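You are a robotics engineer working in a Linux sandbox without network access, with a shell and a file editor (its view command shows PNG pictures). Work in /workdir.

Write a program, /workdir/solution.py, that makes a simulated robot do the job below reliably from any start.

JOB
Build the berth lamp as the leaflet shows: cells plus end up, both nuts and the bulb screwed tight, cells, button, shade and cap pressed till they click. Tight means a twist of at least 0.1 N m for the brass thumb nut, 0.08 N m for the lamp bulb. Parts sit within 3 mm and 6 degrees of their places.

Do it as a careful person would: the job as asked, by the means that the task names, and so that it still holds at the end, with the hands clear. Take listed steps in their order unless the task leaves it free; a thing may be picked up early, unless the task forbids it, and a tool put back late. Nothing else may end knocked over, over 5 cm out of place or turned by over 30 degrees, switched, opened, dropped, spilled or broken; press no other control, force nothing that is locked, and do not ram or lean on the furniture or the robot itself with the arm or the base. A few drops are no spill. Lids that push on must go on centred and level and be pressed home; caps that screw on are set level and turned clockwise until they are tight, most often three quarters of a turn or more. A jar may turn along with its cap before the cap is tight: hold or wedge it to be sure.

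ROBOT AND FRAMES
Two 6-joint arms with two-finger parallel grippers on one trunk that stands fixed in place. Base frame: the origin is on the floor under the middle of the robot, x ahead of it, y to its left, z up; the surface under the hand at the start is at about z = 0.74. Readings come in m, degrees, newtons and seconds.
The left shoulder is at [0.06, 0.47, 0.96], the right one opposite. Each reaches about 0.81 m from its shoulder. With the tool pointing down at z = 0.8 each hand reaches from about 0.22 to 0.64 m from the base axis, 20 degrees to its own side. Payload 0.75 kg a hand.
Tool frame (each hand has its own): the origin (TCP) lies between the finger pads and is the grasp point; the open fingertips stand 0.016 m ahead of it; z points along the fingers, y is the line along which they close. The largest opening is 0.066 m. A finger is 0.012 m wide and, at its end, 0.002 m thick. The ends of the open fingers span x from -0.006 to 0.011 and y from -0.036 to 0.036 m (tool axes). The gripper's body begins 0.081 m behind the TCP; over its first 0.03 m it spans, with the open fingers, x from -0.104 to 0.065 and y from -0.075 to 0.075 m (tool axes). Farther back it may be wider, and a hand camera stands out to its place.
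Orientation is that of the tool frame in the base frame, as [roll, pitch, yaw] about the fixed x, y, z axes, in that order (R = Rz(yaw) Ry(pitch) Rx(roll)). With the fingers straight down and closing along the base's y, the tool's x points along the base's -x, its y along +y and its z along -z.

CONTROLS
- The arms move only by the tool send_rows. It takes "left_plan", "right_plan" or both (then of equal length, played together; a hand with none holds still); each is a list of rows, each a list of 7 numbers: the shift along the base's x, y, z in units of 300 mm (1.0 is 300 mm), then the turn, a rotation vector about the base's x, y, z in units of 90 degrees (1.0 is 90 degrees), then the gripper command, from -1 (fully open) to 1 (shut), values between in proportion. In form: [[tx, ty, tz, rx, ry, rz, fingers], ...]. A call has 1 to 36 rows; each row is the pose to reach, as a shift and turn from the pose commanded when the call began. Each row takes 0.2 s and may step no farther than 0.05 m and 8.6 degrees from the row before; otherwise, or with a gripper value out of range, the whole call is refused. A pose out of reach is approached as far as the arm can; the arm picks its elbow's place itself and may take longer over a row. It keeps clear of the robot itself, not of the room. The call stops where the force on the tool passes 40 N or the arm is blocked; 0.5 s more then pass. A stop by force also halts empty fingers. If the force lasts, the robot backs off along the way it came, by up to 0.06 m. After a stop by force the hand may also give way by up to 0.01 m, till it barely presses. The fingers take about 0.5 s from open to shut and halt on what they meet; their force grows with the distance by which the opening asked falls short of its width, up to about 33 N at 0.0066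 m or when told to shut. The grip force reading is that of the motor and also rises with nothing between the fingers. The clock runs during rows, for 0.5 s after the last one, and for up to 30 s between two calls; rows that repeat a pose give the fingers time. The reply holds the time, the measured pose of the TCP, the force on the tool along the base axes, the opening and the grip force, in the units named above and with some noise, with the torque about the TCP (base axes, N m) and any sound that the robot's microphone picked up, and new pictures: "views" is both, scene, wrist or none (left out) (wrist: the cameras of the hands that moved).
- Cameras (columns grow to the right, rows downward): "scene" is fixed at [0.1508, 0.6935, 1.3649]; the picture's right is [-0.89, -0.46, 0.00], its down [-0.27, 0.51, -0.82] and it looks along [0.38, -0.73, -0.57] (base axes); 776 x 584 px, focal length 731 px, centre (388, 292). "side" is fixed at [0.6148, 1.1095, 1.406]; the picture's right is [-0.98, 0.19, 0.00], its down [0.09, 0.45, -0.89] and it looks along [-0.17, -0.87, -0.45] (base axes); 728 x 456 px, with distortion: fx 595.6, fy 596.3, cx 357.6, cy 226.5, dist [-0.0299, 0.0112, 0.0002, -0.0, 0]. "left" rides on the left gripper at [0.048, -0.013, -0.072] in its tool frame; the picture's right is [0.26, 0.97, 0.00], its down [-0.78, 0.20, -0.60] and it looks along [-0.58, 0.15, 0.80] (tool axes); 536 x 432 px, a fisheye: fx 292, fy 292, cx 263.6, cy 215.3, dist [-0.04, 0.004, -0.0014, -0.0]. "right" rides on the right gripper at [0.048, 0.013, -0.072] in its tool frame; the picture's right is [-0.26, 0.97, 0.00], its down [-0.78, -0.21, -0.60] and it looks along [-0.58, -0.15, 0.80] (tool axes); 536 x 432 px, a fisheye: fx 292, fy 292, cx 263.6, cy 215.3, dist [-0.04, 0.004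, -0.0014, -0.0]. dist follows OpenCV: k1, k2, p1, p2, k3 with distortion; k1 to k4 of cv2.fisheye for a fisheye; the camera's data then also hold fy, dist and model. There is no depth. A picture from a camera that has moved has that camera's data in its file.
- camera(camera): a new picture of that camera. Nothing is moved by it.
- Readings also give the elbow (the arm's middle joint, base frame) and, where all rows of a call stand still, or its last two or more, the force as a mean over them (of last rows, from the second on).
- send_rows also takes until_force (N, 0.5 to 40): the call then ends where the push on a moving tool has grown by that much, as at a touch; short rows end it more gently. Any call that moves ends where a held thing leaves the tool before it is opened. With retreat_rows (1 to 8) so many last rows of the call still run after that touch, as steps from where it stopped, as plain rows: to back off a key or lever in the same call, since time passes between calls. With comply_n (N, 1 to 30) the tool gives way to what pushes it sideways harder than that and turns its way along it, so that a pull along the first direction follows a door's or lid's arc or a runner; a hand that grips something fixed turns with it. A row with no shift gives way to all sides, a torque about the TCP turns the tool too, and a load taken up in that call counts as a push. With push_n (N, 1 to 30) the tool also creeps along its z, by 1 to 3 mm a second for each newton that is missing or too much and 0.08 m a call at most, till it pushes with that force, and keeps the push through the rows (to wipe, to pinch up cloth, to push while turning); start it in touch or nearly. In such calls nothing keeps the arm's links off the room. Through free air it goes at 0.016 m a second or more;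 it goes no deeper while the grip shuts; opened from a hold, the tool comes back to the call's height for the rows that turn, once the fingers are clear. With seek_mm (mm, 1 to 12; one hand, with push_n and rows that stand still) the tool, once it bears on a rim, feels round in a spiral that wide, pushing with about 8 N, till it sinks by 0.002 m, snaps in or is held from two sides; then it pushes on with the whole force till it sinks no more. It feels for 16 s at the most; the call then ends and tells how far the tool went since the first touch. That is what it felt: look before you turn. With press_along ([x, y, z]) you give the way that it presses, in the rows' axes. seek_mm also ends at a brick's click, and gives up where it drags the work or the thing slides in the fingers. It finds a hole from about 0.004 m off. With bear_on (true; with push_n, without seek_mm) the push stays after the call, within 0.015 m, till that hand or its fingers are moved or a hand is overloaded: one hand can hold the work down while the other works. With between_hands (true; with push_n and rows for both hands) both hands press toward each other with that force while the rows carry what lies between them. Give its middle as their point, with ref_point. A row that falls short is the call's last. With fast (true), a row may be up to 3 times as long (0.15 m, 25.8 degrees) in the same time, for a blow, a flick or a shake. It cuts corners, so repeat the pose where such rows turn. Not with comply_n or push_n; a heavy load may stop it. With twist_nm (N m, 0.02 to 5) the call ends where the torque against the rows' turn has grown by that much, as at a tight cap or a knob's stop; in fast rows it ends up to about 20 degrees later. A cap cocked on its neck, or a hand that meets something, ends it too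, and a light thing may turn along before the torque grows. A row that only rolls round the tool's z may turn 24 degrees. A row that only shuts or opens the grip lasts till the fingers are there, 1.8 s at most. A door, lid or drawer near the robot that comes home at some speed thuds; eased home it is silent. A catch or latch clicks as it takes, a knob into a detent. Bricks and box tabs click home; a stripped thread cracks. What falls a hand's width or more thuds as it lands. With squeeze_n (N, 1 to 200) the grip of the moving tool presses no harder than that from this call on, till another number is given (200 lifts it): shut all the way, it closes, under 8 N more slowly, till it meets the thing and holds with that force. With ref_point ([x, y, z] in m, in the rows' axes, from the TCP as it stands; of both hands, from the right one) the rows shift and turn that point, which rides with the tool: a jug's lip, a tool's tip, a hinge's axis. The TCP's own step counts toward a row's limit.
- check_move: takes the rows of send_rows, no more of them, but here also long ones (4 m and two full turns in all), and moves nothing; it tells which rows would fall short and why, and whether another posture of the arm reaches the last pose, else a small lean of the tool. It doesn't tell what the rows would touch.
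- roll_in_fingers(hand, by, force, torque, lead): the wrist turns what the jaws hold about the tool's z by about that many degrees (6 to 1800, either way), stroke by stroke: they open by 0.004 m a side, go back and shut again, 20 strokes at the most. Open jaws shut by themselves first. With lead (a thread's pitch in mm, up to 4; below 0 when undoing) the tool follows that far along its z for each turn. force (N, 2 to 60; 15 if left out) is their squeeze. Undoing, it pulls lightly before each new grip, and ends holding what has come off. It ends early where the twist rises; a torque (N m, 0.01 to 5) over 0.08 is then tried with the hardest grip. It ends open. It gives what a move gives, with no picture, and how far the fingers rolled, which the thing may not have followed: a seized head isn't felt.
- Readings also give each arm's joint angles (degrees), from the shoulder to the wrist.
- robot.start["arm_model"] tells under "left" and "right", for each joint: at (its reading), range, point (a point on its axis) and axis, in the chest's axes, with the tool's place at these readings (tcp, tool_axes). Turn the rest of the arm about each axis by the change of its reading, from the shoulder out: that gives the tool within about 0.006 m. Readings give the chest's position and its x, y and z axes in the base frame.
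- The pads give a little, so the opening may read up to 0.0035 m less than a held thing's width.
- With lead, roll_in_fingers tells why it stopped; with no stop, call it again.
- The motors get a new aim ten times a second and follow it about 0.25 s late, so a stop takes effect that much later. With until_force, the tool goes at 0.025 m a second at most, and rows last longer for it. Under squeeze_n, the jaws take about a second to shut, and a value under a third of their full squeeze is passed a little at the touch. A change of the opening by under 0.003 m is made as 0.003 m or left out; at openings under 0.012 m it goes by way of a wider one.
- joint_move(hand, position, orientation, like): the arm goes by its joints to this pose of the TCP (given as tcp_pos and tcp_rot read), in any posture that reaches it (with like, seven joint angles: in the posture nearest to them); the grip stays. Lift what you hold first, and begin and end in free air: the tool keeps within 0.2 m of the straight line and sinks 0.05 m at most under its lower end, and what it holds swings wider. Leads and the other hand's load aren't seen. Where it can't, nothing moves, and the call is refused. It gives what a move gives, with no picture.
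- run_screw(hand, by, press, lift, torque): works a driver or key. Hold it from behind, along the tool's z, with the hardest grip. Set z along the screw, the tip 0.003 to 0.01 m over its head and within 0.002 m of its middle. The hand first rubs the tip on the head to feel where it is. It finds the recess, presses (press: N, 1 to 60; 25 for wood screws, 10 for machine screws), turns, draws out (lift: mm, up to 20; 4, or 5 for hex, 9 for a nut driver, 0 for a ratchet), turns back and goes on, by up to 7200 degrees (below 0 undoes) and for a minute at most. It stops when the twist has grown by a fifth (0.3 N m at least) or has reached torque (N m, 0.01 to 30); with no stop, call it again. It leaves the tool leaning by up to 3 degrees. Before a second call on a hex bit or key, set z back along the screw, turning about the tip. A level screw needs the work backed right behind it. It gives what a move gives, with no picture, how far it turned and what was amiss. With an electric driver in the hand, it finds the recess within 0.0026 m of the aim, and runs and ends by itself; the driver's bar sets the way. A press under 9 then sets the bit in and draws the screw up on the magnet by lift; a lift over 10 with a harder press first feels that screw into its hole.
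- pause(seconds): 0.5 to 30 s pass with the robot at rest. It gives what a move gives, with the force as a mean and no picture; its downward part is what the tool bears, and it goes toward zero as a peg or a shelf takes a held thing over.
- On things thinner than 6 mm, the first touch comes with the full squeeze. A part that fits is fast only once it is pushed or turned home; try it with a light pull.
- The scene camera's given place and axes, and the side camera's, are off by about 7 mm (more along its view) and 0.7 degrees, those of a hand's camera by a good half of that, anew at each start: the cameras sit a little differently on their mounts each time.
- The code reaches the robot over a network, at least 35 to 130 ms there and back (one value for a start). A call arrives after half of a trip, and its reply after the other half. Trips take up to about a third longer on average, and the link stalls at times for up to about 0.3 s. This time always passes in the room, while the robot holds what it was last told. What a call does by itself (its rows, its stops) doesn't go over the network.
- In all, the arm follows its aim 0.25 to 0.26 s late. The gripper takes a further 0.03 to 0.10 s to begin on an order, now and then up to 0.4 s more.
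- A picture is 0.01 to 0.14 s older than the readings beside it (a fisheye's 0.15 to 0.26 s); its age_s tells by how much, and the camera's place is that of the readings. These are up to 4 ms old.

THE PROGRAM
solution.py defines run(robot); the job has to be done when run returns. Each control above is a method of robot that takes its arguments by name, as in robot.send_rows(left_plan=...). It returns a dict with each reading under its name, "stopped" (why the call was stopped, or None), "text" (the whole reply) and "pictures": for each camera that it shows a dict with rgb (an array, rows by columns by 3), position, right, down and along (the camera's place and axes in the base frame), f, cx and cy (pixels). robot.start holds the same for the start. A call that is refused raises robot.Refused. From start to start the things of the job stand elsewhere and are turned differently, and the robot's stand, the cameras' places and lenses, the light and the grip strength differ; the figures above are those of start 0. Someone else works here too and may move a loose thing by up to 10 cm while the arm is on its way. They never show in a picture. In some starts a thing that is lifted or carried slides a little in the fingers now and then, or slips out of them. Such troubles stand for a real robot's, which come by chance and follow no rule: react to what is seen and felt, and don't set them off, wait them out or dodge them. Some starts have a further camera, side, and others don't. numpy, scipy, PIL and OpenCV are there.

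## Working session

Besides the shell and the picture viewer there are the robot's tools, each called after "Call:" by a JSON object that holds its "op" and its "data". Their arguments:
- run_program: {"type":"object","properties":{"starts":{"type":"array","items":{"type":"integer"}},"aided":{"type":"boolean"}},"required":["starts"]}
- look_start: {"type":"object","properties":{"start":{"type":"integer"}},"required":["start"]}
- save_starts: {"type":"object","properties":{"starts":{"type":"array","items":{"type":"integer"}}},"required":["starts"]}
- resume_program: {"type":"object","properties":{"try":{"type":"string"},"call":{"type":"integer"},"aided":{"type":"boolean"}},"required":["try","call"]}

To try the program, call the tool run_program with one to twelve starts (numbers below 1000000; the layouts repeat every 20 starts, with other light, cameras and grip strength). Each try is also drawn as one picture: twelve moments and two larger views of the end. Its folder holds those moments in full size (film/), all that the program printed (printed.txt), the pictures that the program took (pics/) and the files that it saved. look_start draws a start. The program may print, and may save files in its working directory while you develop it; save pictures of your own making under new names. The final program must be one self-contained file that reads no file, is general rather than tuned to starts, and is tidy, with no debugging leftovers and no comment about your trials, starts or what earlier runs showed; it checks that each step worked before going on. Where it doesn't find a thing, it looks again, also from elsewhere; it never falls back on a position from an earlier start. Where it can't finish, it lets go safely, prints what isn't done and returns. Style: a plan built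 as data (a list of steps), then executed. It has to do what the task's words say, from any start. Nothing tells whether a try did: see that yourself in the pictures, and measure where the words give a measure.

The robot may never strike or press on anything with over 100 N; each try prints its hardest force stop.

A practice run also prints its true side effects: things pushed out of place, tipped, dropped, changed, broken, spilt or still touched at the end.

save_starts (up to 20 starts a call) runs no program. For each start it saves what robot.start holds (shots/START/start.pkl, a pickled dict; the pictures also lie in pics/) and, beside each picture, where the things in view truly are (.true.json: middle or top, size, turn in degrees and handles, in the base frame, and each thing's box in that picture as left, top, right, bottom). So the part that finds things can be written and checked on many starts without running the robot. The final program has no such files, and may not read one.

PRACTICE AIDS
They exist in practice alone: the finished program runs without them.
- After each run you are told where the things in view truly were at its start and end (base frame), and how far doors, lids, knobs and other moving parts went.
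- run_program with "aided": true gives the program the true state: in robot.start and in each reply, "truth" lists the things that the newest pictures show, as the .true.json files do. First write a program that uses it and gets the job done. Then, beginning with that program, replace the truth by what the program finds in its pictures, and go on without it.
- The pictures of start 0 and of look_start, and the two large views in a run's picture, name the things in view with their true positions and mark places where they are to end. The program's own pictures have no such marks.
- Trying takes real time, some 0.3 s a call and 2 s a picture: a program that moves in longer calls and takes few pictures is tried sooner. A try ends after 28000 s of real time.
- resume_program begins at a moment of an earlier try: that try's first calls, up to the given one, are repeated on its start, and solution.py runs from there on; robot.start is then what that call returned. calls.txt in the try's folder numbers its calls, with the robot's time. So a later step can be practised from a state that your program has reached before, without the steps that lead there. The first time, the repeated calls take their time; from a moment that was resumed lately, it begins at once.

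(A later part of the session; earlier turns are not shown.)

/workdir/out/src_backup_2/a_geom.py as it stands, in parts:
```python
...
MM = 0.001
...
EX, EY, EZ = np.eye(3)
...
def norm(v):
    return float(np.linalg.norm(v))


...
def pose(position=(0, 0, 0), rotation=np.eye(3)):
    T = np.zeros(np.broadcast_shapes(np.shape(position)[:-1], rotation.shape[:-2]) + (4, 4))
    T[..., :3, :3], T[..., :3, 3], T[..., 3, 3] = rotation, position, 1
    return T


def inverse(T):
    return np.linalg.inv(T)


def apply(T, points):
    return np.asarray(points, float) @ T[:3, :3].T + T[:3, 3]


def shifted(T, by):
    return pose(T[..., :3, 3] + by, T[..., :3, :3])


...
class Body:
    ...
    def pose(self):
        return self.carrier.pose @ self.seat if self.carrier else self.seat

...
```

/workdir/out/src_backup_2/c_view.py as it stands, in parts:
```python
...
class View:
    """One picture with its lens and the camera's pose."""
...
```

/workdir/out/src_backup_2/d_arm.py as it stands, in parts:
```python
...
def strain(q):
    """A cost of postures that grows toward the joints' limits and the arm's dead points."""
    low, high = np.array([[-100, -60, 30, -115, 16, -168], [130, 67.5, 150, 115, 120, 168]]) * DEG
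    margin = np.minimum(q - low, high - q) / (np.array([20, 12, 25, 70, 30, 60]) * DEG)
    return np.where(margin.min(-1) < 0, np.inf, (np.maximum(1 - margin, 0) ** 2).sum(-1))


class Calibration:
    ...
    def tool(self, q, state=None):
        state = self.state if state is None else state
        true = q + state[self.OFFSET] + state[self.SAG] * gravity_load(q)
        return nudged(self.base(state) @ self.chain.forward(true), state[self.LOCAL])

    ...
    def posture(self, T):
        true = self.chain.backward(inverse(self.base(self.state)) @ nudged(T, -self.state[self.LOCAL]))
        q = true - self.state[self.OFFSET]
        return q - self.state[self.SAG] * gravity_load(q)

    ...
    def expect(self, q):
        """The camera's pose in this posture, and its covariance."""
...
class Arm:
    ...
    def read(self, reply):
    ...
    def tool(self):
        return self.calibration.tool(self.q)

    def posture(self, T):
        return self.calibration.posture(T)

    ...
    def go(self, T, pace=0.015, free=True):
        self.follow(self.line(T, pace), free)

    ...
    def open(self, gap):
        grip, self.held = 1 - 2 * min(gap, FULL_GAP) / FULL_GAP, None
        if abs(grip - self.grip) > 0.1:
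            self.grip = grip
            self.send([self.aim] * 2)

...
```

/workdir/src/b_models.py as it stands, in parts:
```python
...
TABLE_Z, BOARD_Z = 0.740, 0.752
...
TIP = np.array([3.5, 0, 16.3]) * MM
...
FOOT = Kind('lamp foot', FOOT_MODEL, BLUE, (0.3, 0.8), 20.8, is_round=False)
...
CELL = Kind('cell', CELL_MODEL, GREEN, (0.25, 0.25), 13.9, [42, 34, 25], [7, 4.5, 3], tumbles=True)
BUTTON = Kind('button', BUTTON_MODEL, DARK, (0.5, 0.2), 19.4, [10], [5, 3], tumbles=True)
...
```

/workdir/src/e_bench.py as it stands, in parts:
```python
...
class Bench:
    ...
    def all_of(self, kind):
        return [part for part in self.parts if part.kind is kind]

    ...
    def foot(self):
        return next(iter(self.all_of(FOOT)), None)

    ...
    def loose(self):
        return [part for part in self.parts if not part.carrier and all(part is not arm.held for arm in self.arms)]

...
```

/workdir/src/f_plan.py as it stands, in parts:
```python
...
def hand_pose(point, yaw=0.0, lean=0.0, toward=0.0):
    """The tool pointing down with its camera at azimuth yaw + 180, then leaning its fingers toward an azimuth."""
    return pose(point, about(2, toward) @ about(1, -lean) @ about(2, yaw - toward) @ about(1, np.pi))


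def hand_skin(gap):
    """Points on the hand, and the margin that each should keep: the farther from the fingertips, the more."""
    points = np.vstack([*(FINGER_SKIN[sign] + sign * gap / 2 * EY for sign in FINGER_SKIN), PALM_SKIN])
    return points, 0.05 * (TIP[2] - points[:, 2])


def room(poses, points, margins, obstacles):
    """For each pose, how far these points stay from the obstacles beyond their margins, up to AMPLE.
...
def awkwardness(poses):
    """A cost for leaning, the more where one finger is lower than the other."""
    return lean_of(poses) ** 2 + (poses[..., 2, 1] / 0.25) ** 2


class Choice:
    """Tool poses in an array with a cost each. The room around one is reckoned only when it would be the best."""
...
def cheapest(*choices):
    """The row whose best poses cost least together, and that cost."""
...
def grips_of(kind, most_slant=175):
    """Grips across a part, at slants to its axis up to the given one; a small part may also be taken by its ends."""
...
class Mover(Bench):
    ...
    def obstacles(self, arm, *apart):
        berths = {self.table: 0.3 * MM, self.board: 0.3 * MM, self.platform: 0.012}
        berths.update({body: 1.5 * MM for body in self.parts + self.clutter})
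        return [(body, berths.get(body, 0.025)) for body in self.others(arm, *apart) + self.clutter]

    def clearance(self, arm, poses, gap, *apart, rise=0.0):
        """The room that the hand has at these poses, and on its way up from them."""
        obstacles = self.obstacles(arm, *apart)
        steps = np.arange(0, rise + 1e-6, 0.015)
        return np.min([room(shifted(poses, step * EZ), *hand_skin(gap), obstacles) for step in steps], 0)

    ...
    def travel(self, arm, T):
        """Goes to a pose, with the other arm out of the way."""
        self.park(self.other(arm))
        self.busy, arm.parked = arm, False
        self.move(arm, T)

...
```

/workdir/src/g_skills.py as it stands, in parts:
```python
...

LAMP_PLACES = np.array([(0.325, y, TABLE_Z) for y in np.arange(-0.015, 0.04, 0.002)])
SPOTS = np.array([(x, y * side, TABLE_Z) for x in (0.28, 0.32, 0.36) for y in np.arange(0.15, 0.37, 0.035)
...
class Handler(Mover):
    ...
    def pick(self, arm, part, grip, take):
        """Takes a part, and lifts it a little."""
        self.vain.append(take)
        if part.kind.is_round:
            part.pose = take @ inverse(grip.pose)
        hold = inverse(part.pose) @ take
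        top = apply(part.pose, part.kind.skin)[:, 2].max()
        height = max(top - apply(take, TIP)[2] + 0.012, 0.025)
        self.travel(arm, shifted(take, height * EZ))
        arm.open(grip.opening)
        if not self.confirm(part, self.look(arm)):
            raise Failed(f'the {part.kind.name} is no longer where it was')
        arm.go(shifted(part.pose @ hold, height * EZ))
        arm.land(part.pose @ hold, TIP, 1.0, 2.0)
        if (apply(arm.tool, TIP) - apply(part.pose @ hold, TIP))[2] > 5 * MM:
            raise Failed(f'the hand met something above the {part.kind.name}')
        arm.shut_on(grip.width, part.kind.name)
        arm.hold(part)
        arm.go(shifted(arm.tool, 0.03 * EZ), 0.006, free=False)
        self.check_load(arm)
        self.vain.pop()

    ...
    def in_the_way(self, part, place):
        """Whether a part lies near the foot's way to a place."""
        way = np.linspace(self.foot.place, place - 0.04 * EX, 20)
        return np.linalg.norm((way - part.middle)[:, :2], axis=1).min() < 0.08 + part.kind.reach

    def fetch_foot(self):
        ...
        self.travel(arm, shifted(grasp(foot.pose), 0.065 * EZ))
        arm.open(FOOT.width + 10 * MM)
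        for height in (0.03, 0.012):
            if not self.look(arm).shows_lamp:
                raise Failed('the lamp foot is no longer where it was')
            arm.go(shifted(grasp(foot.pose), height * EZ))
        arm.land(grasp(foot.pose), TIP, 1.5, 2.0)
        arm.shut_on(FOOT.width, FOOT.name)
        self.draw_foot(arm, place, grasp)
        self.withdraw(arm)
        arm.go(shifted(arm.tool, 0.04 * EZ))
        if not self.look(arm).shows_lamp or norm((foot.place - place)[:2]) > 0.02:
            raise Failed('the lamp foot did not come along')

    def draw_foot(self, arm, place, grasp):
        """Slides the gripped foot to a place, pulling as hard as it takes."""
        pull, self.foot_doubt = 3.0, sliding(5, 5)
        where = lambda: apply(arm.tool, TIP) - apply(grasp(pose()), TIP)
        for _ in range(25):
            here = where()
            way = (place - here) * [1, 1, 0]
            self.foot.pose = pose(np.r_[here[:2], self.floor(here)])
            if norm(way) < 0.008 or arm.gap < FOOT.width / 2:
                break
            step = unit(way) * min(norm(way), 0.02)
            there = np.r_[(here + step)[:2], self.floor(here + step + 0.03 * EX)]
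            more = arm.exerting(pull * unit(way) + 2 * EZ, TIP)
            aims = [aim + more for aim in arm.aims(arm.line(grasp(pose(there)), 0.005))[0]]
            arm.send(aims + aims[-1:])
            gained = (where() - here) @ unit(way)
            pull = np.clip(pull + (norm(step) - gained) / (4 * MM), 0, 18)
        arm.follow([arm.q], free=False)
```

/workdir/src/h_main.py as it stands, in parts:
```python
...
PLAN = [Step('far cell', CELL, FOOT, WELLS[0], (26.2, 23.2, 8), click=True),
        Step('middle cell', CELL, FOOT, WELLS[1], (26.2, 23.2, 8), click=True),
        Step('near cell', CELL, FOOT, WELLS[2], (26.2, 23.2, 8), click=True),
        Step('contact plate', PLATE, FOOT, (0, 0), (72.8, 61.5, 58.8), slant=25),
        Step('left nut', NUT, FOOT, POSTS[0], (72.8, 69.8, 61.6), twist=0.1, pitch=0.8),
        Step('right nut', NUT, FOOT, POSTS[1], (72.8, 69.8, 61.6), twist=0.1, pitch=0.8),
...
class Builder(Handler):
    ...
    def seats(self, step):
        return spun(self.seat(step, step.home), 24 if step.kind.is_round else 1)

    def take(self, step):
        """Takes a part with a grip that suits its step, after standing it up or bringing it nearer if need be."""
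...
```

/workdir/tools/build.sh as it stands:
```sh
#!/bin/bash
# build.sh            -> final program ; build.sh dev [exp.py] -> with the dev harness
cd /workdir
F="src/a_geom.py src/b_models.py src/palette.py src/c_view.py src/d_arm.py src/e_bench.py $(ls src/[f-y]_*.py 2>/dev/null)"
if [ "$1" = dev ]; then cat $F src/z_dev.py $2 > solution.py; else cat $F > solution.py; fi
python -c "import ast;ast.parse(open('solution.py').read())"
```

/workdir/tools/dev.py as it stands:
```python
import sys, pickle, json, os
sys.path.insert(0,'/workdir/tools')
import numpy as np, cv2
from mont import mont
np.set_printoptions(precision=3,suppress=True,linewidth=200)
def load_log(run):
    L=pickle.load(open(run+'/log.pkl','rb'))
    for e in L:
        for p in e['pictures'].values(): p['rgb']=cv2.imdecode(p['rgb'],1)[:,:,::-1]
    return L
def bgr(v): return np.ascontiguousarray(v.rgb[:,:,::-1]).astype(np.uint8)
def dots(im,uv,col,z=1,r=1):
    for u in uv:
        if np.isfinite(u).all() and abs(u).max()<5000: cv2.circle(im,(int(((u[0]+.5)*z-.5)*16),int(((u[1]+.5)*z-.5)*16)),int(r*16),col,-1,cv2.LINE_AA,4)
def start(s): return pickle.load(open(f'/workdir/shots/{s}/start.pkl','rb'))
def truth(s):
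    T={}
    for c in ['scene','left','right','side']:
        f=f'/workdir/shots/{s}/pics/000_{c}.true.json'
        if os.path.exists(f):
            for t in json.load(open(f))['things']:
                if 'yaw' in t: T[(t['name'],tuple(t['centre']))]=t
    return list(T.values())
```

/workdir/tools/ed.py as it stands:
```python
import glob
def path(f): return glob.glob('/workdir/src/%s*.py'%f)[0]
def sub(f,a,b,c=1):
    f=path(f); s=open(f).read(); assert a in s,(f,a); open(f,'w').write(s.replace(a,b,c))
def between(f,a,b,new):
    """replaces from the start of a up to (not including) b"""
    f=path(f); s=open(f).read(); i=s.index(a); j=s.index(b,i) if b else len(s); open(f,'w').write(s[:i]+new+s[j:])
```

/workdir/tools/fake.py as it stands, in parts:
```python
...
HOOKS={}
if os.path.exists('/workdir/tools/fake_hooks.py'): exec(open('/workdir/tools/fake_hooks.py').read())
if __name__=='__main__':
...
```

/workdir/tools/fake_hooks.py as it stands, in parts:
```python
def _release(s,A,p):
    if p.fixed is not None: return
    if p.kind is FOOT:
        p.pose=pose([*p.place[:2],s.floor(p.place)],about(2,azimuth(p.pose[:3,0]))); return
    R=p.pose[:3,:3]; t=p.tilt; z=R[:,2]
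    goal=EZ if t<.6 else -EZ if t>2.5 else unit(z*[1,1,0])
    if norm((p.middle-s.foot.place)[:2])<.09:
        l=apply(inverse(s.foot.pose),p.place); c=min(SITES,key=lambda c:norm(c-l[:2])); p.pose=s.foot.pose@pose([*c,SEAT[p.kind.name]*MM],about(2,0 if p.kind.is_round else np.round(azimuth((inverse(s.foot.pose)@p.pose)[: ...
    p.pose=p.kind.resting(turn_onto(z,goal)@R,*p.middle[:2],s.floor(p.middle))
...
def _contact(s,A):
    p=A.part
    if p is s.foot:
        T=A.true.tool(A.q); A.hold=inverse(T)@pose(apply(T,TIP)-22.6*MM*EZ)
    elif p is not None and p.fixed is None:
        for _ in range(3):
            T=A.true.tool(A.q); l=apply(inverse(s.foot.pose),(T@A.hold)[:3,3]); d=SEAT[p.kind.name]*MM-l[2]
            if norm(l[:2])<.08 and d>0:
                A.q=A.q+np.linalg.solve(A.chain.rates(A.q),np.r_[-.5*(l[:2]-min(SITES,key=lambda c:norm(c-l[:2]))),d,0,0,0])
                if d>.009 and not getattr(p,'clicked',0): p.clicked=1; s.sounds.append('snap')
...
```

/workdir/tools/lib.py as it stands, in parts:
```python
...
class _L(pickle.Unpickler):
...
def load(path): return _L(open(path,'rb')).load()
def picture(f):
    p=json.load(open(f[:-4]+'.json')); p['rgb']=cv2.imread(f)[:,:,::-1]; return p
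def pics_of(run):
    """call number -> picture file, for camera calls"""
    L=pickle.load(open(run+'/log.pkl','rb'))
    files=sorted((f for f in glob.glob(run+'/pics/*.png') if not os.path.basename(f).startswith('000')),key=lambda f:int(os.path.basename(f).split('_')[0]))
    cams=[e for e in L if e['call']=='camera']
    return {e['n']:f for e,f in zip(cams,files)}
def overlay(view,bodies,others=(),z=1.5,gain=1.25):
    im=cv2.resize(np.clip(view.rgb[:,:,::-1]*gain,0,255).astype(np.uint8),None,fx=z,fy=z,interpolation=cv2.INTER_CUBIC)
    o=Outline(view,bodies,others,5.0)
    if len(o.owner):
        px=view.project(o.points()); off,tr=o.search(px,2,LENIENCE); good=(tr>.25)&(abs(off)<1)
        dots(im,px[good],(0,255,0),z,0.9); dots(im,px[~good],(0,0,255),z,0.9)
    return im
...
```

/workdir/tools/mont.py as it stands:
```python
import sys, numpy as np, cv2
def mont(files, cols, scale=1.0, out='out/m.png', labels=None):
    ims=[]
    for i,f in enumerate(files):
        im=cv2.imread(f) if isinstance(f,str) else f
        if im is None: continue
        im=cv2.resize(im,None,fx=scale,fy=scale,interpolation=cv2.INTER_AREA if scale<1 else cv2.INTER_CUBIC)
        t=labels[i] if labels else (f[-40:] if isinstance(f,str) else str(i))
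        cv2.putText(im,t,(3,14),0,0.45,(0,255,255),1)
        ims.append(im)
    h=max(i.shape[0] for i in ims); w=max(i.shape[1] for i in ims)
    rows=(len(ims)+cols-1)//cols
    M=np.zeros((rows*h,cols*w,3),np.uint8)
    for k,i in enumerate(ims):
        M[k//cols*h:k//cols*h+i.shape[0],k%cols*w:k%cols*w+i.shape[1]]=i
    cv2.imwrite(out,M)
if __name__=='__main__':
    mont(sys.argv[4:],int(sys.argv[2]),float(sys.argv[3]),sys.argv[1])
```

```bash
cd /workdir; export OPENBLAS_NUM_THREADS=1; tail -1 out/r0.txt; grep -n "FAILED" runs/025_start19/detail.txt | head -3; n=$(grep -n "met something" runs/025_start19/detail.txt | head -1 | cut -d: -f1); sed -n "$((n-9)),$((n+32))p" runs/025_start19/detail.txt | cut -c1-200
```

```text
9 2 11 late 1 | cell_ 4 | cell 0 | cell_ 7 |  nut_ 10 |  nut_ 7 | bulb_ 3 | tton 1 | hade 3 |  cap 1
139:[198 388s] FAILED the hand met something above the cell
148:[211 421s] FAILED the hand met something above the cell
455:[558 994s] FAILED there is no room to take the thumb nut
[188 366s] CHECKPOINT done middle cell
[191 371s]    look left share 0.62 board 84/135 lamp 0/0 corr [-0.01  0.33  0.52  0.08 -0.02  0.06] foot [330.99  36.45 740.09] 0.2
[191 371s] inspect cell True [479.49 331.98 758.74] tilt 90 moved [1.5  8.19 0.09]
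[191 371s] stage cell
[191 371s] plan cell [479.49 331.98 758.74] tilt 90 left cost 8.5 lean 45
[194 382s]    look left share 0.78 board 400/510 lamp 0/0 corr [-0.06  0.22 -0.3  -0.1   0.09 -0.05] foot [330.99  36.45 740.09] 0.2
[194 382s]    confirm True [ 0.61 -2.17  0.23  0.06  0.21 -0.68]
[197 387s]    aim True tries 1 [-0.27  0.64 -0.   -0.03  0.47  0.17]
[198 388s]    landed [3.76 0.3  6.28]
[198 388s] FAILED the hand met something above the cell
[203 398s]    look left share 0.76 board 406/531 lamp 218/293 corr [ 0.11  0.45 -0.01 -0.06  0.01 -0.07] foot [331.13  37.41 740.06] 0.5
[203 398s] inspect cell True [479.33 330.21 758.73] tilt 90 moved [-0.86  0.11 -0.33]
[203 398s] stage cell
[203 398s] plan cell [479.33 330.21 758.73] tilt 90 left cost 9.1 lean 41
[207 414s]    look left share 0.78 board 285/364 lamp 0/0 corr [-0.13  0.37 -0.3  -0.05  0.03 -0.1 ] foot [331.13  37.41 740.06] 0.5
[207 414s]    confirm True [ 0.1   0.03  0.03 -0.01 -0.02  0.04]
[210 419s]    aim True tries 1 [-0.3  -0.34 -0.   -0.1  -0.15  0.53]
[211 421s]    landed [ 2.91 -0.32  5.11]
[211 421s] FAILED the hand met something above the cell
[216 434s]    look left share 0.66 board 65/98 lamp 0/0 corr [ 0.06  0.14  0.45  0.04 -0.02  0.03] foot [331.13  37.41 740.06] 0.5
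[216 434s] inspect cell True [479.68 331.9  758.8 ] tilt 90 moved [0.26 1.67 0.05]
[216 434s] stage cell
[216 434s] plan cell [479.68 331.9  758.8 ] tilt 90 left cost 10.2 lean 0
[219 443s]    look left share 0.78 board 420/522 lamp 245/332 corr [ 0.2  -0.07 -0.21 -0.01 -0.02 -0.07] foot [331.37  37.6  740.04] 0.5
[219 443s]    confirm True [-0.2  -2.24  0.05  0.02  0.05 -0.5 ]
[222 448s]    aim True tries 1 [-0.46  0.49  0.    0.22 -0.11 -0.32]
[223 449s]    landed [ 1.03 -0.1   2.22]
[224 451s] shut on cell left tcp [479.33 326.32 773.87] F [-0.1  0.2  0. ] gap 49.1 {}
[226 453s]    look left share 0.83 board 454/539 lamp 235/294 corr [-0.01 -0.15  0.01 -0.01  0.03 -0.01] foot [331.45  37.71 740.02] 0.6
[226 453s]    load 0.5 share 0.93 [143.] moved [ 0.14 -0.24 -0.56 -0.58 -0.01 -0.03]
[226 453s] set down cell
[228 460s]    look left share 0.52 board 74/142 lamp 0/0 corr [-0.26  0.3   0.29  0.04 -0.03  0.07] foot [331.45  37.71 740.02] 0.6
[228 460s]    load 0.5 share 0.92 [141.] moved [-0.09 -0.02  0.26  0.26 -0.    0.22]
[230 464s]    aim True tries 1 [-0.03 -0.7   0.   -0.28 -0.2  -0.13]
[231 465s]    landed [ 0.87 -1.5   1.36]
[236 473s]    look left share 0.71 board 195/272 lamp 34/49 corr [ 0.   -0.06 -0.07  0.03  0.01  0.01] foot [331.19  37.1  739.95] 0.6
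[236 473s] inspect cell True [360.74 218.14 746.74] tilt 90 moved [-0.13 -0.36  0.03]
[236 473s] stage cell
[236 473s] plan cell [360.74 218.14 746.74] tilt 90 left cost 3.0 lean 35
[239 479s]    look left share 0.71 board 115/166 lamp 32/40 corr [ 0.31 -0.12  0.14  0.04 -0.05 -0.04] foot [331.13  36.89 739.96] 0.7
[239 479s]    confirm True [-0.21 -0.07  0.08 -0.02 -0.02 -0.02]
[242 484s]    aim True tries 1 [ 0.21  0.46  0.    0.01 -0.05  0.06]
```

```bash
cd /workdir; export OPENBLAS_NUM_THREADS=1; python - <<'EOF'
exec(open('/workdir/tools/lib.py').read())
import io
run='runs/025_start19'; P=pics_of(run); LK=load(run+'/looks.pkl'); ims=[]
L={e['n']:e for e in pickle.load(open(run+'/log.pkl','rb'))}
for n in (191,194,207,219):
    b=_L(io.BytesIO(LK[n][0])).load(); arm=b.arms[0]
    v=View(picture(P[n]),arm.grey); v.pose,_=arm.calibration.expect(arm.q)
    c=[p for p in b.loose() if p.kind is CELL][0]
    print(n,c.middle/MM,c.pose[:3,2],[(t['centre'],t['yaw'],t['tilt']) for t in LK[n][2] if 'cell' in t['name'] and t['tilt']>20], 'tool',arm.tool[:3,3]/MM, arm.tool[:3,:3].T)
    ims.append(overlay(v,[c],[b.table,b.board],1.4))
for n in (197,198,210,211): print(n,L[n]['left_contact_force'],L[n]['left_tcp_pos'],L[n]['left_joint angles'],L[n]['left_finger_gap'])
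cv2.imwrite('out/m.png',np.vstack([np.hstack(ims[k:k+2]) for k in range(0,len(ims),2)]))
EOF
```

```text
191 [477.98 323.79 758.64] [-0.96  0.27 -0.  ] [([0.48, 0.318, 0.759], 73.0, 90)] tool [480.09 303.5  831.6 ] [[-0.77 -0.62 -0.13]
 [-0.64  0.74  0.23]
 [-0.05  0.26 -0.96]]
194 [479.49 331.98 758.74] [-0.96  0.28 -0.  ] [([0.48, 0.318, 0.759], 73.0, 90)] tool [460.13 344.87 790.68] [[-0.87 -0.04 -0.49]
 [ 0.24  0.83 -0.5 ]
 [ 0.43 -0.55 -0.71]]
207 [479.33 330.21 758.73] [-0.96  0.29  0.  ] [([0.481, 0.318, 0.759], 73.0, 90)] tool [456.64 341.63 791.91] [[ 0.9  -0.01  0.43]
 [-0.25 -0.83  0.5 ]
 [ 0.35 -0.56 -0.75]]
219 [479.68 331.9  758.8 ] [-0.96  0.27  0.  ] [([0.481, 0.318, 0.759], 73.0, 90)] tool [479.52 328.43 796.98] [[ 0.27  0.96  0.  ]
 [ 0.96 -0.27 -0.01]
 [-0.    0.   -1.  ]]
197 [-0.1, 1.0, -0.5] [0.4599, 0.3229, 0.7715] [6.0, 30.0, 0.0, 126.6, 105.2, 32.7, -100.4] 0.0232
198 [-2.7, 0.7, 7.9] [0.4608, 0.3229, 0.7714] [6.0, 30.2, 0.0, 126.5, 105.4, 32.9, -100.6] 0.0232
210 [-1.8, -0.4, -1.0] [0.4531, 0.3234, 0.7688] [6.1, 29.6, 0.0, 125.5, 95.3, 31.6, 89.0] 0.0238
211 [-2.6, 2.4, 9.3] [0.4535, 0.3236, 0.7683] [5.9, 29.8, 0.0, 125.5, 96.0, 31.8, 88.2] 0.023
```

View /workdir/out/m.png

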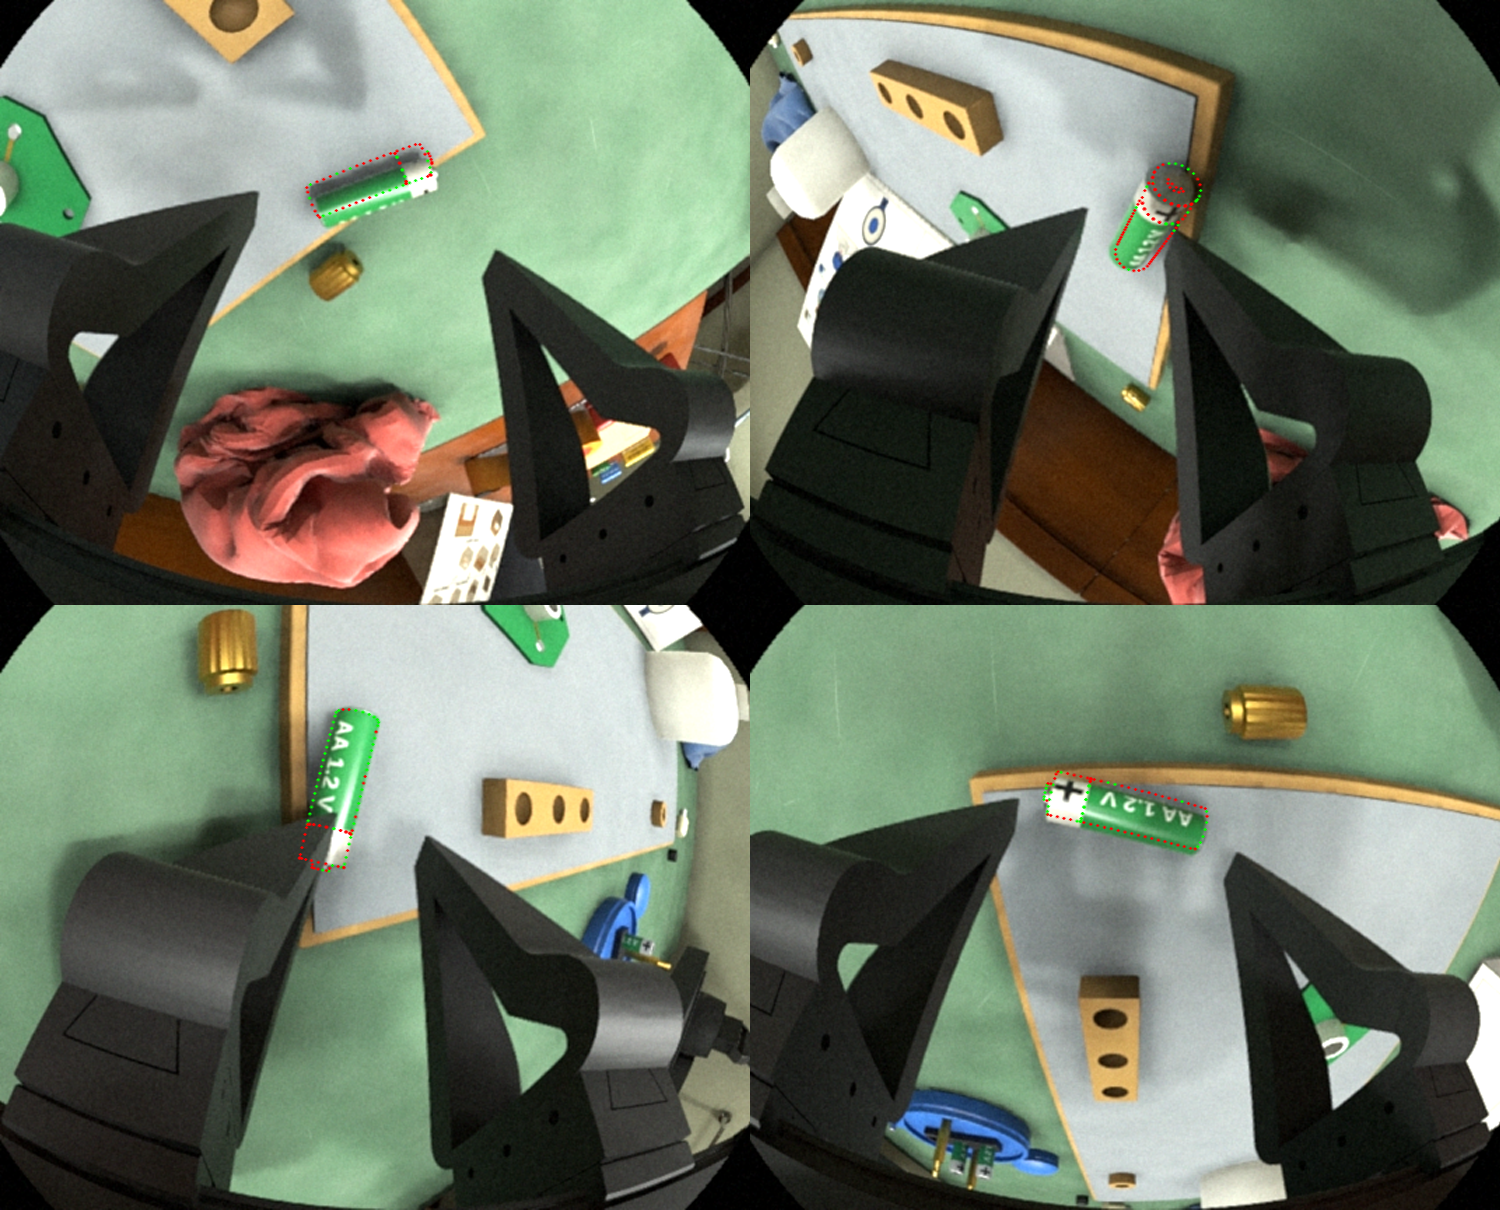

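```bash
cd /workdir; export OPENBLAS_NUM_THREADS=1; python - <<'EOF'
exec(open('/workdir/tools/ed.py').read())
sub('g','''        height = max(top - apply(take, TIP)[2] + 0.012, 0.025)
        self.travel(arm, shifted(take, height * EZ))
''','''        along_fingers = EZ - take[2, 1] * take[:3, 1]
        above = along_fingers / along_fingers[2] * max(top - apply(take, TIP)[2] + 0.012, 0.025)
        self.travel(arm, shifted(take, above))
''')
sub('g','arm.go(shifted(part.pose @ hold, height * EZ))','arm.go(shifted(part.pose @ hold, above))')
EOF
tools/build.sh dev; (python tools/fake.py 15 > out/f15.txt 2>&1 &); python tools/fake.py 19 > out/f19.txt 2>&1; sleep 15; tail -20 out/f15.txt out/f19.txt | cut -c1-200
```

```text
tail: option used in invalid context -- 2
```

```bash
cd /workdir; sleep 20; for f in out/f15.txt out/f19.txt; do tail -n 20 $f | cut -c1-200; done
```

```text
[78] While bringing the foot within reach: the lamp foot did not come along.
[100 177s] foot [320.75  12.82 740.  ] [(533, -20, 0, 0)]
[132 222s] far cell 8.0
[186 302s] middle cell 8.0
[239 384s] near cell 8.0
[268 422s] contact plate 58.8
[362 553s]    twist 0.21
[365 557s] left nut 61.6
[459 694s]    twist 0.21
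[462 698s] right nut 61.6
[558 844s]    twist 0.23
[561 848s] bulb 4.8
[593 897s] button 17.5
[646 978s] shade 18.0
[677 1024s] cap 116.0
The lamp is built.
fake time 1029, pictures 125, real 108
[224 355s] near cell 8.0
[252 390s] contact plate 58.8
[367 552s]    twist 0.21
[370 556s] left nut 61.6
[487 732s]    twist 0.20
[490 736s] right nut 61.6
[584 882s]    twist 0.24
[587 887s] bulb 4.8
[691] While fitting the button: the button could not be taken upright.
[797] While fitting the button: the button could not be taken upright.
[904] While fitting the button: the button could not be taken upright.
[1011] While fitting the button: the button could not be taken upright.
[1118] While fitting the button: the button could not be taken upright.
[1225] While fitting the button: the button could not be taken upright.
[1331] While fitting the button: the button could not be taken upright.
[1437] While fitting the button: the button could not be taken upright.
[1544] While fitting the button: the button could not be taken upright.
[1651] While fitting the button: the button could not be taken upright.
Not done: fitting the button, fitting the shade, fitting the cap.
fake time 2254, pictures 303, real 277
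```

```bash
cd /workdir; n=$(grep -n "done bulb" out/fake19/detail.txt | cut -d: -f1); sed -n "$n,$((n+60))p" out/fake19/detail.txt | grep -v " look \| aim " | cut -c1-200; grep -n -B22 "did not come" out/fake15/detail.txt | cut -c1-200
```

```text
[587 887s] CHECKPOINT done bulb
[590 894s] inspect button True [ 409.45 -272.45  747.84] tilt 0 moved [-0.28  0.03 -0.03]
[590 894s] plan button [ 409.45 -272.45  747.84] tilt 0 right cost 251.9 lean 0
[590 894s] stage button
[590 894s] plan button [ 409.45 -272.45  747.84] tilt 0 right cost 0.6 lean 5
[593 898s]    confirm True [ 0.68 -0.2  -0.11  0.01  0.12 -0.01]
[597 903s]    landed [0.35 0.26 0.64]
[598 904s] shut on button right tcp [ 415.05 -272.43  761.29] F [0 0 0] gap 19.2 {}
[600 906s]    load 0.5 share 0.72 [68.] moved [-0.02 -0.04 -0.11 -0.28  0.14 -0.02]
[600 906s]    load 2 share 0.91 [91.] moved [ 0.55  0.2  -1.83  0.02 -3.38  0.01]
[600 906s] set down button
[602 908s]    load 0.5 share 0.90 [91.] moved [ 0.04  0.05 -0.11  0.03 -0.1   0.01]
[605 913s]    landed [-0.7  -0.39  0.28]
[611 921s] inspect button True [ 359.55 -220.58  747.83] tilt 0 moved [ 0.25 -0.18 -0.17]
[611 921s] plan button [ 359.55 -220.58  747.83] tilt 0 right cost 251.9 lean 0
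[611 921s] stage button
[611 921s] plan button [ 359.55 -220.58  747.83] tilt 0 right cost 0.3 lean 5
[614 924s]    confirm True [ 0.51 -0.05 -0.11 -0.07  0.19  0.01]
[618 930s]    landed [0.64 0.47 1.14]
[619 931s] shut on button right tcp [ 365.13 -218.98  761.78] F [0 0 0] gap 19.1 {}
[621 933s]    load 0.5 share 0.67 [64.] moved [ 0.01 -0.07 -0.1  -0.3   0.12 -0.03]
[621 933s]    load 2 share 0.88 [89.] moved [ 0.46  0.11 -1.67  0.11 -3.5   0.02]
[621 933s] set down button
[623 935s]    load 0.5 share 0.87 [89.] moved [ 0.03  0.03 -0.08  0.1  -0.07  0.02]
[626 939s]    landed [ 0.04  0.13 -0.26]
[632 948s] inspect button True [ 360.35 -219.95  747.86] tilt 0 moved [ 0.31 -0.08 -0.14]
[632 948s] plan button [ 360.35 -219.95  747.86] tilt 0 right cost 251.9 lean 0
[632 948s] stage button
[632 948s] plan button [ 360.35 -219.95  747.86] tilt 0 right cost 0.3 lean 5
[635 951s]    confirm True [ 0.49  0.1  -0.14 -0.18  0.07  0.04]
[639 956s]    landed [ 0.03  0.17 -0.51]
[640 957s] shut on button right tcp [ 364.83 -217.41  760.13] F [0 0 0] gap 19.1 {}
[642 959s]    load 0.5 share 0.69 [66.] moved [-0.02 -0.07 -0.09 -0.37  0.13 -0.03]
[642 959s]    load 2 share 0.92 [88.] moved [ 0.41  0.11 -1.55  0.01 -3.33  0.  ]
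[642 959s] set down button
[644 962s]    load 0.5 share 0.92 [88.] moved [ 0.03  0.02 -0.08 -0.06 -0.08 -0.01]
[647 966s]    landed [-0.5  -0.41 -0.57]
[653 974s] inspect button True [ 359.78 -220.51  747.84] tilt 0 moved [ 0.28 -0.1  -0.16]
[653 974s] plan button [ 359.78 -220.51  747.84] tilt 0 right cost 245.9 lean 0
[653 974s] stage button
[653 974s] plan button [ 359.78 -220.51  747.84] tilt 0 right cost 0.3 lean 5
12-[29 62s]    look left share 0.92 board 295/315 lamp 45/54 corr [-0.2   0.63 -0.1   0.09  0.18 -0.03] foot [599.25 -26.39 751.93] -0.0
13-[29 62s] inspect cell True [426.62  51.06 746.65] tilt 90 moved [ 0.28  0.24 -0.07]
14-[29 62s] stage cell
15-[29 62s] plan cell [426.62  51.06 746.65] tilt 90 left cost 10.2 lean 0
16-[32 69s]    look left share 0.95 board 60/65 lamp 86/88 corr [-0.47 -0.02  0.02 -0.01  0.03  0.01] foot [599.22 -26.38 751.92] -0.0
17-[32 69s]    confirm True [-0.54 -0.32 -0.09 -0.12 -0.08 -0.72]
18-[35 74s]    aim True tries 1 [-0.37 -0.01 -0.    0.03  0.03 -0.04]
19-[36 75s]    landed [-0.64  0.25 -0.86]
20-[37 76s] shut on cell left tcp [422.82  49.17 758.44] F [0 0 0] gap 50.2 {}
21-[39 78s]    look left share 0.99 board 86/86 lamp 90/92 corr [ 0.02  0.05  0.04 -0.06  0.   -0.06] foot [599.21 -26.38 751.92] -0.0
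22-[39 78s]    load 0.5 share 0.98 [161.] moved [ 0.07  0.03 -0.41 -0.27  0.01 -0.2 ]
23-[39 78s] set down cell
24-[41 85s]    look left share 1.00 board 42/42 lamp 0/0 corr [-0.41 -0.03 -0.86  0.01  0.09 -0.04] foot [599.21 -26.38 751.92] -0.0
25-[41 85s]    load 0.5 share 0.99 [162.] moved [ 0.03  0.03 -0.02 -0.02 -0.01 -0.  ]
26-[43 88s]    aim True tries 1 [-0.03 -0.24 -0.   -0.04  0.03 -0.  ]
27-[44 89s]    landed [ 0.55 -0.84  1.45]
28-[51 105s]    look right share 0.97 board 143/148 lamp 581/596 corr [-0.67 -0.24 -0.62  0.06  0.05  0.01] foot [599.29 -26.42 751.92] -0.0
29-[53 107s]    look right share 0.92 board 42/73 lamp 638/664 corr [-0.05 -0.05 -0.06 -0.    0.01  0.01] foot [599.29 -26.42 751.91] -0.1
30-[56 111s]    aim True tries 1 [-0.25 -0.56  0.   -0.16  0.24 -0.05]
31-[57 113s]    landed [-0.4  -0.6  -0.29]
32-[58 113s] shut on lamp foot right tcp [561.05 -30.06 788.61] F [0 0 0] gap 21.2 {}
33-[78 142s]    look right share 0.99 board 83/83 lamp 527/536 corr [ 0.2   0.14  0.28  0.04  0.1  -0.  ] foot [293.61  11.28 739.99] -0.2
34:[78 142s] FAILED the lamp foot did not come along
```

```bash
cd /workdir; export OPENBLAS_NUM_THREADS=1; grep "foot \[" out/fake19/detail.txt | sed -n '5,12p;$p' | cut -c1-200; cat > tools/putcost.py <<'EOF'
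exec(open('/workdir/tools/lib.py').read())
run=sys.argv[1]
b=load(sorted(glob.glob(run+'/state_*.pkl'),key=lambda f:int(f.split('_')[-1][:-4]))[int(sys.argv[2])])
print('foot',b.foot.place/MM,[ (p.kind.name,p.middle/MM) for p in b.loose()], [(a.side,a.parked,a.tool[:3,3]/MM) for a in b.arms])
step=[s for s in PLAN if s.kind is BUTTON][0]; part=b.all_of(BUTTON)[0]; arm=b.arms[1]
g=grips_of(BUTTON,0)[0]; puts=b.seats(step)@g.pose
print('strain',strain(arm.posture(puts)))
for body,berth in b.obstacles(arm,part):
    r=np.min([room(shifted(puts,s*EZ),*hand_skin(g.opening),[(body,berth)]) for s in (0,.015,.03)],0)
    if r.min()<.01: print(getattr(getattr(body,'kind',None),'name',None),body.place/MM,berth,(r/MM).round())
EOF
ls out/fake19/*.pkl | head -30; python tools/putcost.py out/fake19 -1
```

```text
[33 64s]    look left share 0.96 board 191/191 lamp 36/45 corr [-0.1   0.26  0.16 -0.03  0.02  0.01] foot [547.81  42.63 751.82] 0.1
[35 67s]    look left share 0.94 board 235/240 lamp 508/548 corr [-0.2   0.16 -0.35  0.03 -0.01 -0.05] foot [547.75  42.73 751.82] 0.1
[38 74s]    look left share 0.98 board 72/77 lamp 483/491 corr [-0.09  0.13 -0.02 -0.09 -0.03  0.03] foot [547.79  42.75 751.83] 0.1
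[40 75s]    look left share 0.96 board 19/24 lamp 493/508 corr [-0.04  0.01 -0.04 -0.04  0.01 -0.02] foot [547.84  42.79 751.83] 0.1
[62 105s]    look left share 0.96 board 64/73 lamp 419/428 corr [ 0.07 -0.01 -0.04  0.    0.07  0.  ] foot [309.27  37.56 740.  ] 0.2
[62 105s] foot [309.27  37.56 740.  ] [(533, 30, 0, 0)]
[65 109s]    look left share 0.96 board 279/291 lamp 19/20 corr [ 0.06 -0.22 -0.04  0.05  0.08 -0.02] foot [309.27  37.35 740.  ] 0.2
[69 119s]    look left share 0.95 board 117/118 lamp 213/230 corr [ 0.17  0.25 -0.25  0.14 -0.07  0.04] foot [309.21  37.33 740.01] 0.2
[1645 2238s]    look right share 0.99 board 115/116 lamp 0/0 corr [-0.07 -0.03 -0.05 -0.   -0.   -0.01] foot [309.09  37.42 739.99] 0.1
out/fake19/fits.pkl
out/fake19/log.pkl
out/fake19/looks.pkl
out/fake19/moves.pkl
out/fake19/state_117.pkl
out/fake19/state_151.pkl
out/fake19/state_170.pkl
out/fake19/state_206.pkl
out/fake19/state_224.pkl
out/fake19/state_237.pkl
out/fake19/state_252.pkl
out/fake19/state_307.pkl
out/fake19/state_370.pkl
out/fake19/state_427.pkl
out/fake19/state_490.pkl
out/fake19/state_524.pkl
out/fake19/state_587.pkl
out/fake19/state_62.pkl
out/fake19/state_98.pkl
foot [309.18  37.32 739.99] [('lamp foot', array([309.2 ,  37.35, 776.39])), ('lamp shade', array([ 621.16, -114.82,  815.  ])), ('button', array([ 409.73, -272.48,  747.87])), ('shade cap', array([387.87, -40.48, 750.51]))] [('left', True, array([ 279.97,  419.77, 1000.73])), ('right', False, array([309.92,  38.49, 886.67]))]
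strain [0.   0.   0.   0.   0.   0.   0.   0.   0.   0.   0.   0.   0.   0.09 0.31 0.65  inf  inf 0.71 0.35 0.12 0.01 0.   0.  ]
None [0. 0. 0.] 0.012 [-14. -24. -31. -34. -34. -31. -25. -26. -26. -23. -21. -17. -11. -17. -21. -24. -26. -26. -25. -31. -34. -34. -31. -24.]
contact plate [309.22  37.36 798.79] 0.0015 [14.  9.  7.  5.  5.  0. -2. -4. -4. -4.  1.  4.  8.  4.  1. -4. -4. -4. -2.  0.  5.  5.  7.  9.]
cell [283.19  37.26 748.01] 0.0015 [20. 19. 13. 11. 10.  8.  4. -3. -1.  3.  7. 10. 17. 10.  7.  3. -1. -3.  4.  8. 10. 11. 13. 19.]
lamp foot [309.18  37.32 739.99] 0.0015 [ 5.  5.  4.  2. -0. -2. -1. -2. -2. -2.  1.  4.  5.  4.  1. -2. -2. -2. -1. -2. -0.  2.  4.  5.]
lamp bulb [309.22  37.36 803.59] 0.0015 [-2. -3.  1. 13. -1. -3. -2. -3.  1. 10. -2.  0.  4.  0. -2. 10.  1. -3. -2. -3. -1. 13.  1. -3.]
```

```bash
cd /workdir; export OPENBLAS_NUM_THREADS=1; grep -h "\] foot \[" runs/02[2-5]_start*/detail.txt | grep -v look | cut -c1-100; grep -l "no longer" runs/*/printed.txt | xargs grep -H "no longer" | cut -c1-150; python - <<'EOF'
exec(open('/workdir/tools/lib.py').read())
S={'far cell':98,'near cell':206,'contact plate':237,'left nut':307,'right nut':427,'bulb':524,'button':587}
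b0=load('out/fake19/state_587.pkl')
for step in PLAN[:8]:
    b=load('out/fake19/state_587.pkl'); keep=[b.placed[s.name] for s in PLAN[:PLAN.index(step)]]
    b.parts=[b.foot]+keep; out=[]
    for a in b.arms: a.q=a.posture(hand_pose([0.28,0.42*a.outward,1.0]))
    for x in (310,315,320,325,330,335,340,345,350,360):
        b.foot.pose=pose([x*MM,.015,TABLE_Z]); cs=[]
        for arm in b.arms:
            gs=grips_of(step.kind,step.slant); puts=b.seats(step)@np.array([g.pose for g in gs])[:,None]
            cs.append(cheapest(Choice(arm,puts,awkwardness(puts),lambda row,poses:b.clearance(arm,poses,gs[row].opening,rise=.03)))[1])
        out.append('%5.1f/%4.1f'%tuple(cs))
    print('%-14s'%step.name,*out)
EOF
```

```text
[100 210s] foot [328.23  16.32 739.99] [(306, 15, 0, 0)]
[53 111s] foot [337.72  15.78 740.  ] [(313, 20, 0, 0)]
[77 152s] foot [332.29  19.43 739.99] [(312, 18, 0, 0)]
[74 154s] foot [338.67   6.84 740.01] [(320, 13, -1, 0)]
[73 142s] foot [338.76  19.16 739.99] [(314, 17, 0, 0)]
[126 311s] foot [337.67  27.54 740.01] [(325, 16, 0, 0)]
[83 180s] foot [333.39   9.63 740.02] [(316, 15, 0, 0)]
[60 128s] foot [334.09  25.49 740.  ] [(319, 21, 0, 0)]
[97 193s] foot [331.93  14.07 740.02] [(319, 13, 0, 0)]
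[62 143s] foot [330.26  36.08 740.  ] [(316, 25, 0, 0)]
runs/024_start11/printed.txt:[513] While fitting the right nut: the thumb nut is no longer where it was.
runs/024_start11/printed.txt:[522] While fitting the right nut: the thumb nut is no longer where it was.
runs/024_start11/printed.txt:[557] While fitting the right nut: the thumb nut is no longer where it was.
runs/024_start12/printed.txt:[83] While fitting the far cell: the cell is no longer where it was.
runs/025_start15/printed.txt:[140] While bringing the foot within reach: the lamp foot is no longer where it was.
runs/025_start17/printed.txt:[544] While fitting the right nut: the thumb nut is no longer where it was.
far cell         0.0/ 0.0   0.1/ 0.0   0.1/ 0.0   0.1/ 0.0   0.2/ 0.0   0.4/ 0.0   0.5/ 0.0   0.7/ 0.0   1.0/ 0.0   1.8/ 0.0
middle cell      0.0/ 0.0   0.0/ 0.0   0.0/ 0.0   0.0/ 0.0   0.0/ 0.0   0.1/ 0.0   0.1/ 0.0   0.1/ 0.0   0.2/ 0.0   0.4/ 0.0
near cell        0.0/ 0.0   0.0/ 0.0   0.0/ 0.0   0.0/ 0.0   0.0/ 0.0   0.0/ 0.0   0.0/ 0.0   0.0/ 0.0   0.0/ 0.0   0.0/ 0.0
contact plate    0.0/ 0.0   0.0/ 0.0   0.0/ 0.0   0.0/ 0.0   0.0/ 0.0   0.0/ 0.0   0.0/ 0.0   0.0/ 0.0   0.1/ 0.0   0.1/ 0.0
left nut         0.0/ 0.0   0.0/ 0.0   0.0/ 0.1   0.0/ 0.1   0.0/ 0.1   0.0/ 0.2   0.0/ 0.3   0.0/ 0.4   0.0/ 0.5   0.0/ 0.8
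right nut        1.6/ 0.0   inf/ 0.0   inf/ 0.0   inf/ 0.0   inf/ 0.0   inf/ 0.0   inf/ 0.0   inf/ 0.0   inf/ 0.0   inf/ 0.0
bulb             0.0/ 0.0   0.0/ 0.0   0.0/ 0.0   0.0/ 0.0   0.1/ 0.0   0.1/ 0.0   0.2/ 0.0   0.3/ 0.0   0.4/ 0.0   0.6/ 0.0
button         215.4/215.4  57.3/57.3   1.1/ 1.1   0.1/ 0.1   0.1/ 0.1   0.1/ 0.1   0.1/ 0.1   0.1/ 0.1   0.1/ 0.1   0.1/ 0.1
```

```bash
cd /workdir; export OPENBLAS_NUM_THREADS=1; python - <<'EOF'
exec(open('/workdir/tools/ed.py').read())
sub('g','np.array([(0.325, y, TABLE_Z)','np.array([(0.333, y, TABLE_Z)')
sub('g','self.draw_foot(arm, place, grasp)','self.draw_foot(arm, place - 6 * MM * EX, grasp)')
sub('g','norm((foot.place - place)[:2]) > 0.02:','norm((foot.place - place)[:2]) > 0.014:')
sub('g','place - 0.04 * EX','place - 0.048 * EX')
sub('g','if norm(way) < 0.008 or','if norm(way) < 0.007 or')
s=open('tools/fake_hooks.py').read()
s=s.replace("T=A.true.tool(A.q); A.hold=inverse(T)@pose(apply(T,TIP)-22.6*MM*EZ)","T=A.true.tool(A.q); s.off=getattr(s,'off',None) if getattr(s,'off',None) is not None else apply(T,TIP)-p.place; A.hold=inverse(T)@pose(apply(T,TIP)-s.off)")
s=s.replace("    if p.kind is FOOT:\n","    if p.kind is FOOT:\n        s.off=None\n")
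open('tools/fake_hooks.py','w').write(s)
EOF
grep -n "fetch_foot" -A48 src/g_skills.py | sed -n 1,50p; tools/build.sh dev; (python tools/fake.py 15 > out/f15.txt 2>&1 &); python tools/fake.py 19 > out/f19.txt 2>&1; sleep 15;  for f in out/f15.txt out/f19.txt; do tail -n 20 $f | cut -c1-200; done
```

```text
197:    def fetch_foot(self):
198-        """Draws the heavy foot by its cell holder to where both hands reach it from straight above."""
199-        foot, place = self.find(FOOT), self.lamp_place()
200-        for _ in range(12):
201-            part = next((part for part in self.loose() if part.kind.tumbles and self.in_the_way(part, place)), None)
202-            if part and self.inspect(part) and self.in_the_way(part, place):
203-                self.stage(part)
204-
205-        def holder_grip(arm, far, at):
206-            """The farther the foot stands, the nearer to its end the holder is taken, and the more from the side."""
207-            lean = np.interp(at[0, 3], [place[0], 0.5], [12 * DEG, 42 * DEG])
208-            point = np.array([-30 * far, 0, 22.6]) * MM
209-            return at @ hand_pose(point, 0, lean, -15 * DEG * far * arm.outward) @ pose(-TIP)
210-
211-        arm, far = min(itertools.product(self.arms, (0, 0.5, 1)),
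212-                       key=lambda way: strain(way[0].posture(holder_grip(*way, foot.pose))) + 0.6 * way[1])
213-        grasp = functools.partial(holder_grip, arm, far)
214-        self.travel(arm, shifted(grasp(foot.pose), 0.065 * EZ))
215-        arm.open(FOOT.width + 10 * MM)
216-        for height in (0.03, 0.012):
217-            if not self.look(arm).shows_lamp:
218-                raise Failed('the lamp foot is no longer where it was')
219-            arm.go(shifted(grasp(foot.pose), height * EZ))
220-        arm.land(grasp(foot.pose), TIP, 1.5, 2.0)
221-        arm.shut_on(FOOT.width, FOOT.name)
222-        self.draw_foot(arm, place - 6 * MM * EX, grasp)
223-        self.withdraw(arm)
224-        arm.go(shifted(arm.tool, 0.04 * EZ))
225-        if not self.look(arm).shows_lamp or norm((foot.place - place)[:2]) > 0.014:
226-            raise Failed('the lamp foot did not come along')
227-
228-    def draw_foot(self, arm, place, grasp):
229-        """Slides the gripped foot to a place, pulling as hard as it takes."""
230-        pull, self.foot_doubt = 3.0, sliding(5, 5)
231-        where = lambda: apply(arm.tool, TIP) - apply(grasp(pose()), TIP)
232-        for _ in range(25):
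233-            here = where()
234-            way = (place - here) * [1, 1, 0]
235-            self.foot.pose = pose(np.r_[here[:2], self.floor(here)])
236-            if norm(way) < 0.007 or arm.gap < FOOT.width / 2:
237-                break
238-            step = unit(way) * min(norm(way), 0.02)
239-            there = np.r_[(here + step)[:2], self.floor(here + step + 0.03 * EX)]
240-            more = arm.exerting(pull * unit(way) + 2 * EZ, TIP)
241-            aims = [aim + more for aim in arm.aims(arm.line(grasp(pose(there)), 0.005))[0]]
242-            arm.send(aims + aims[-1:])
243-            gained = (where() - here) @ unit(way)
244-            pull = np.clip(pull + (norm(step) - gained) / (4 * MM), 0, 18)
245-        arm.follow([arm.q], free=False)
[77 141s] foot [340.68   7.73 740.  ] [(533, -20, 0, 0)]
[114 200s] far cell 8.0
[170 282s] middle cell 8.0
[223 365s] near cell 8.0
[252 403s] contact plate 58.8
[345 531s]    twist 0.23
[348 535s] left nut 61.6
[443 673s]    twist 0.22
[446 677s] right nut 61.6
[540 819s]    twist 0.24
[543 823s] bulb 4.8
[579 877s] button 17.5
[632 958s] shade 18.0
[662 1002s] cap 116.0
The lamp is built.
fake time 1007, pictures 121, real 85
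[62 105s] foot [335.76  43.33 740.  ] [(533, 30, 0, 0)]
[122 196s] far cell 8.0
[180 282s] middle cell 8.0
[233 365s] near cell 8.0
[263 402s] contact plate 58.8
[357 536s]    twist 0.21
[360 540s] left nut 61.6
[476 705s]    twist 0.23
[479 709s] right nut 61.6
[585 871s]    twist 0.24
[588 875s] bulb 4.8
[618 919s] button 17.5
[654 977s] shade 18.0
[685 1027s] cap 116.0
The lamp is built.
fake time 1033, pictures 124, real 97
```

```bash
cd /workdir; tools/build.sh dev; grep -c "leaflet_poses\|holder_grip\|along_fingers" solution.py; grep -n "0.333\|> 0.014" src/g_skills.py; ls runs | tail -3
```

```text
7
5:LAMP_PLACES = np.array([(0.333, y, TABLE_Z) for y in np.arange(-0.015, 0.04, 0.002)])
225:        if not self.look(arm).shows_lamp or norm((foot.place - place)[:2]) > 0.014:
025_start17
025_start18
025_start19
```

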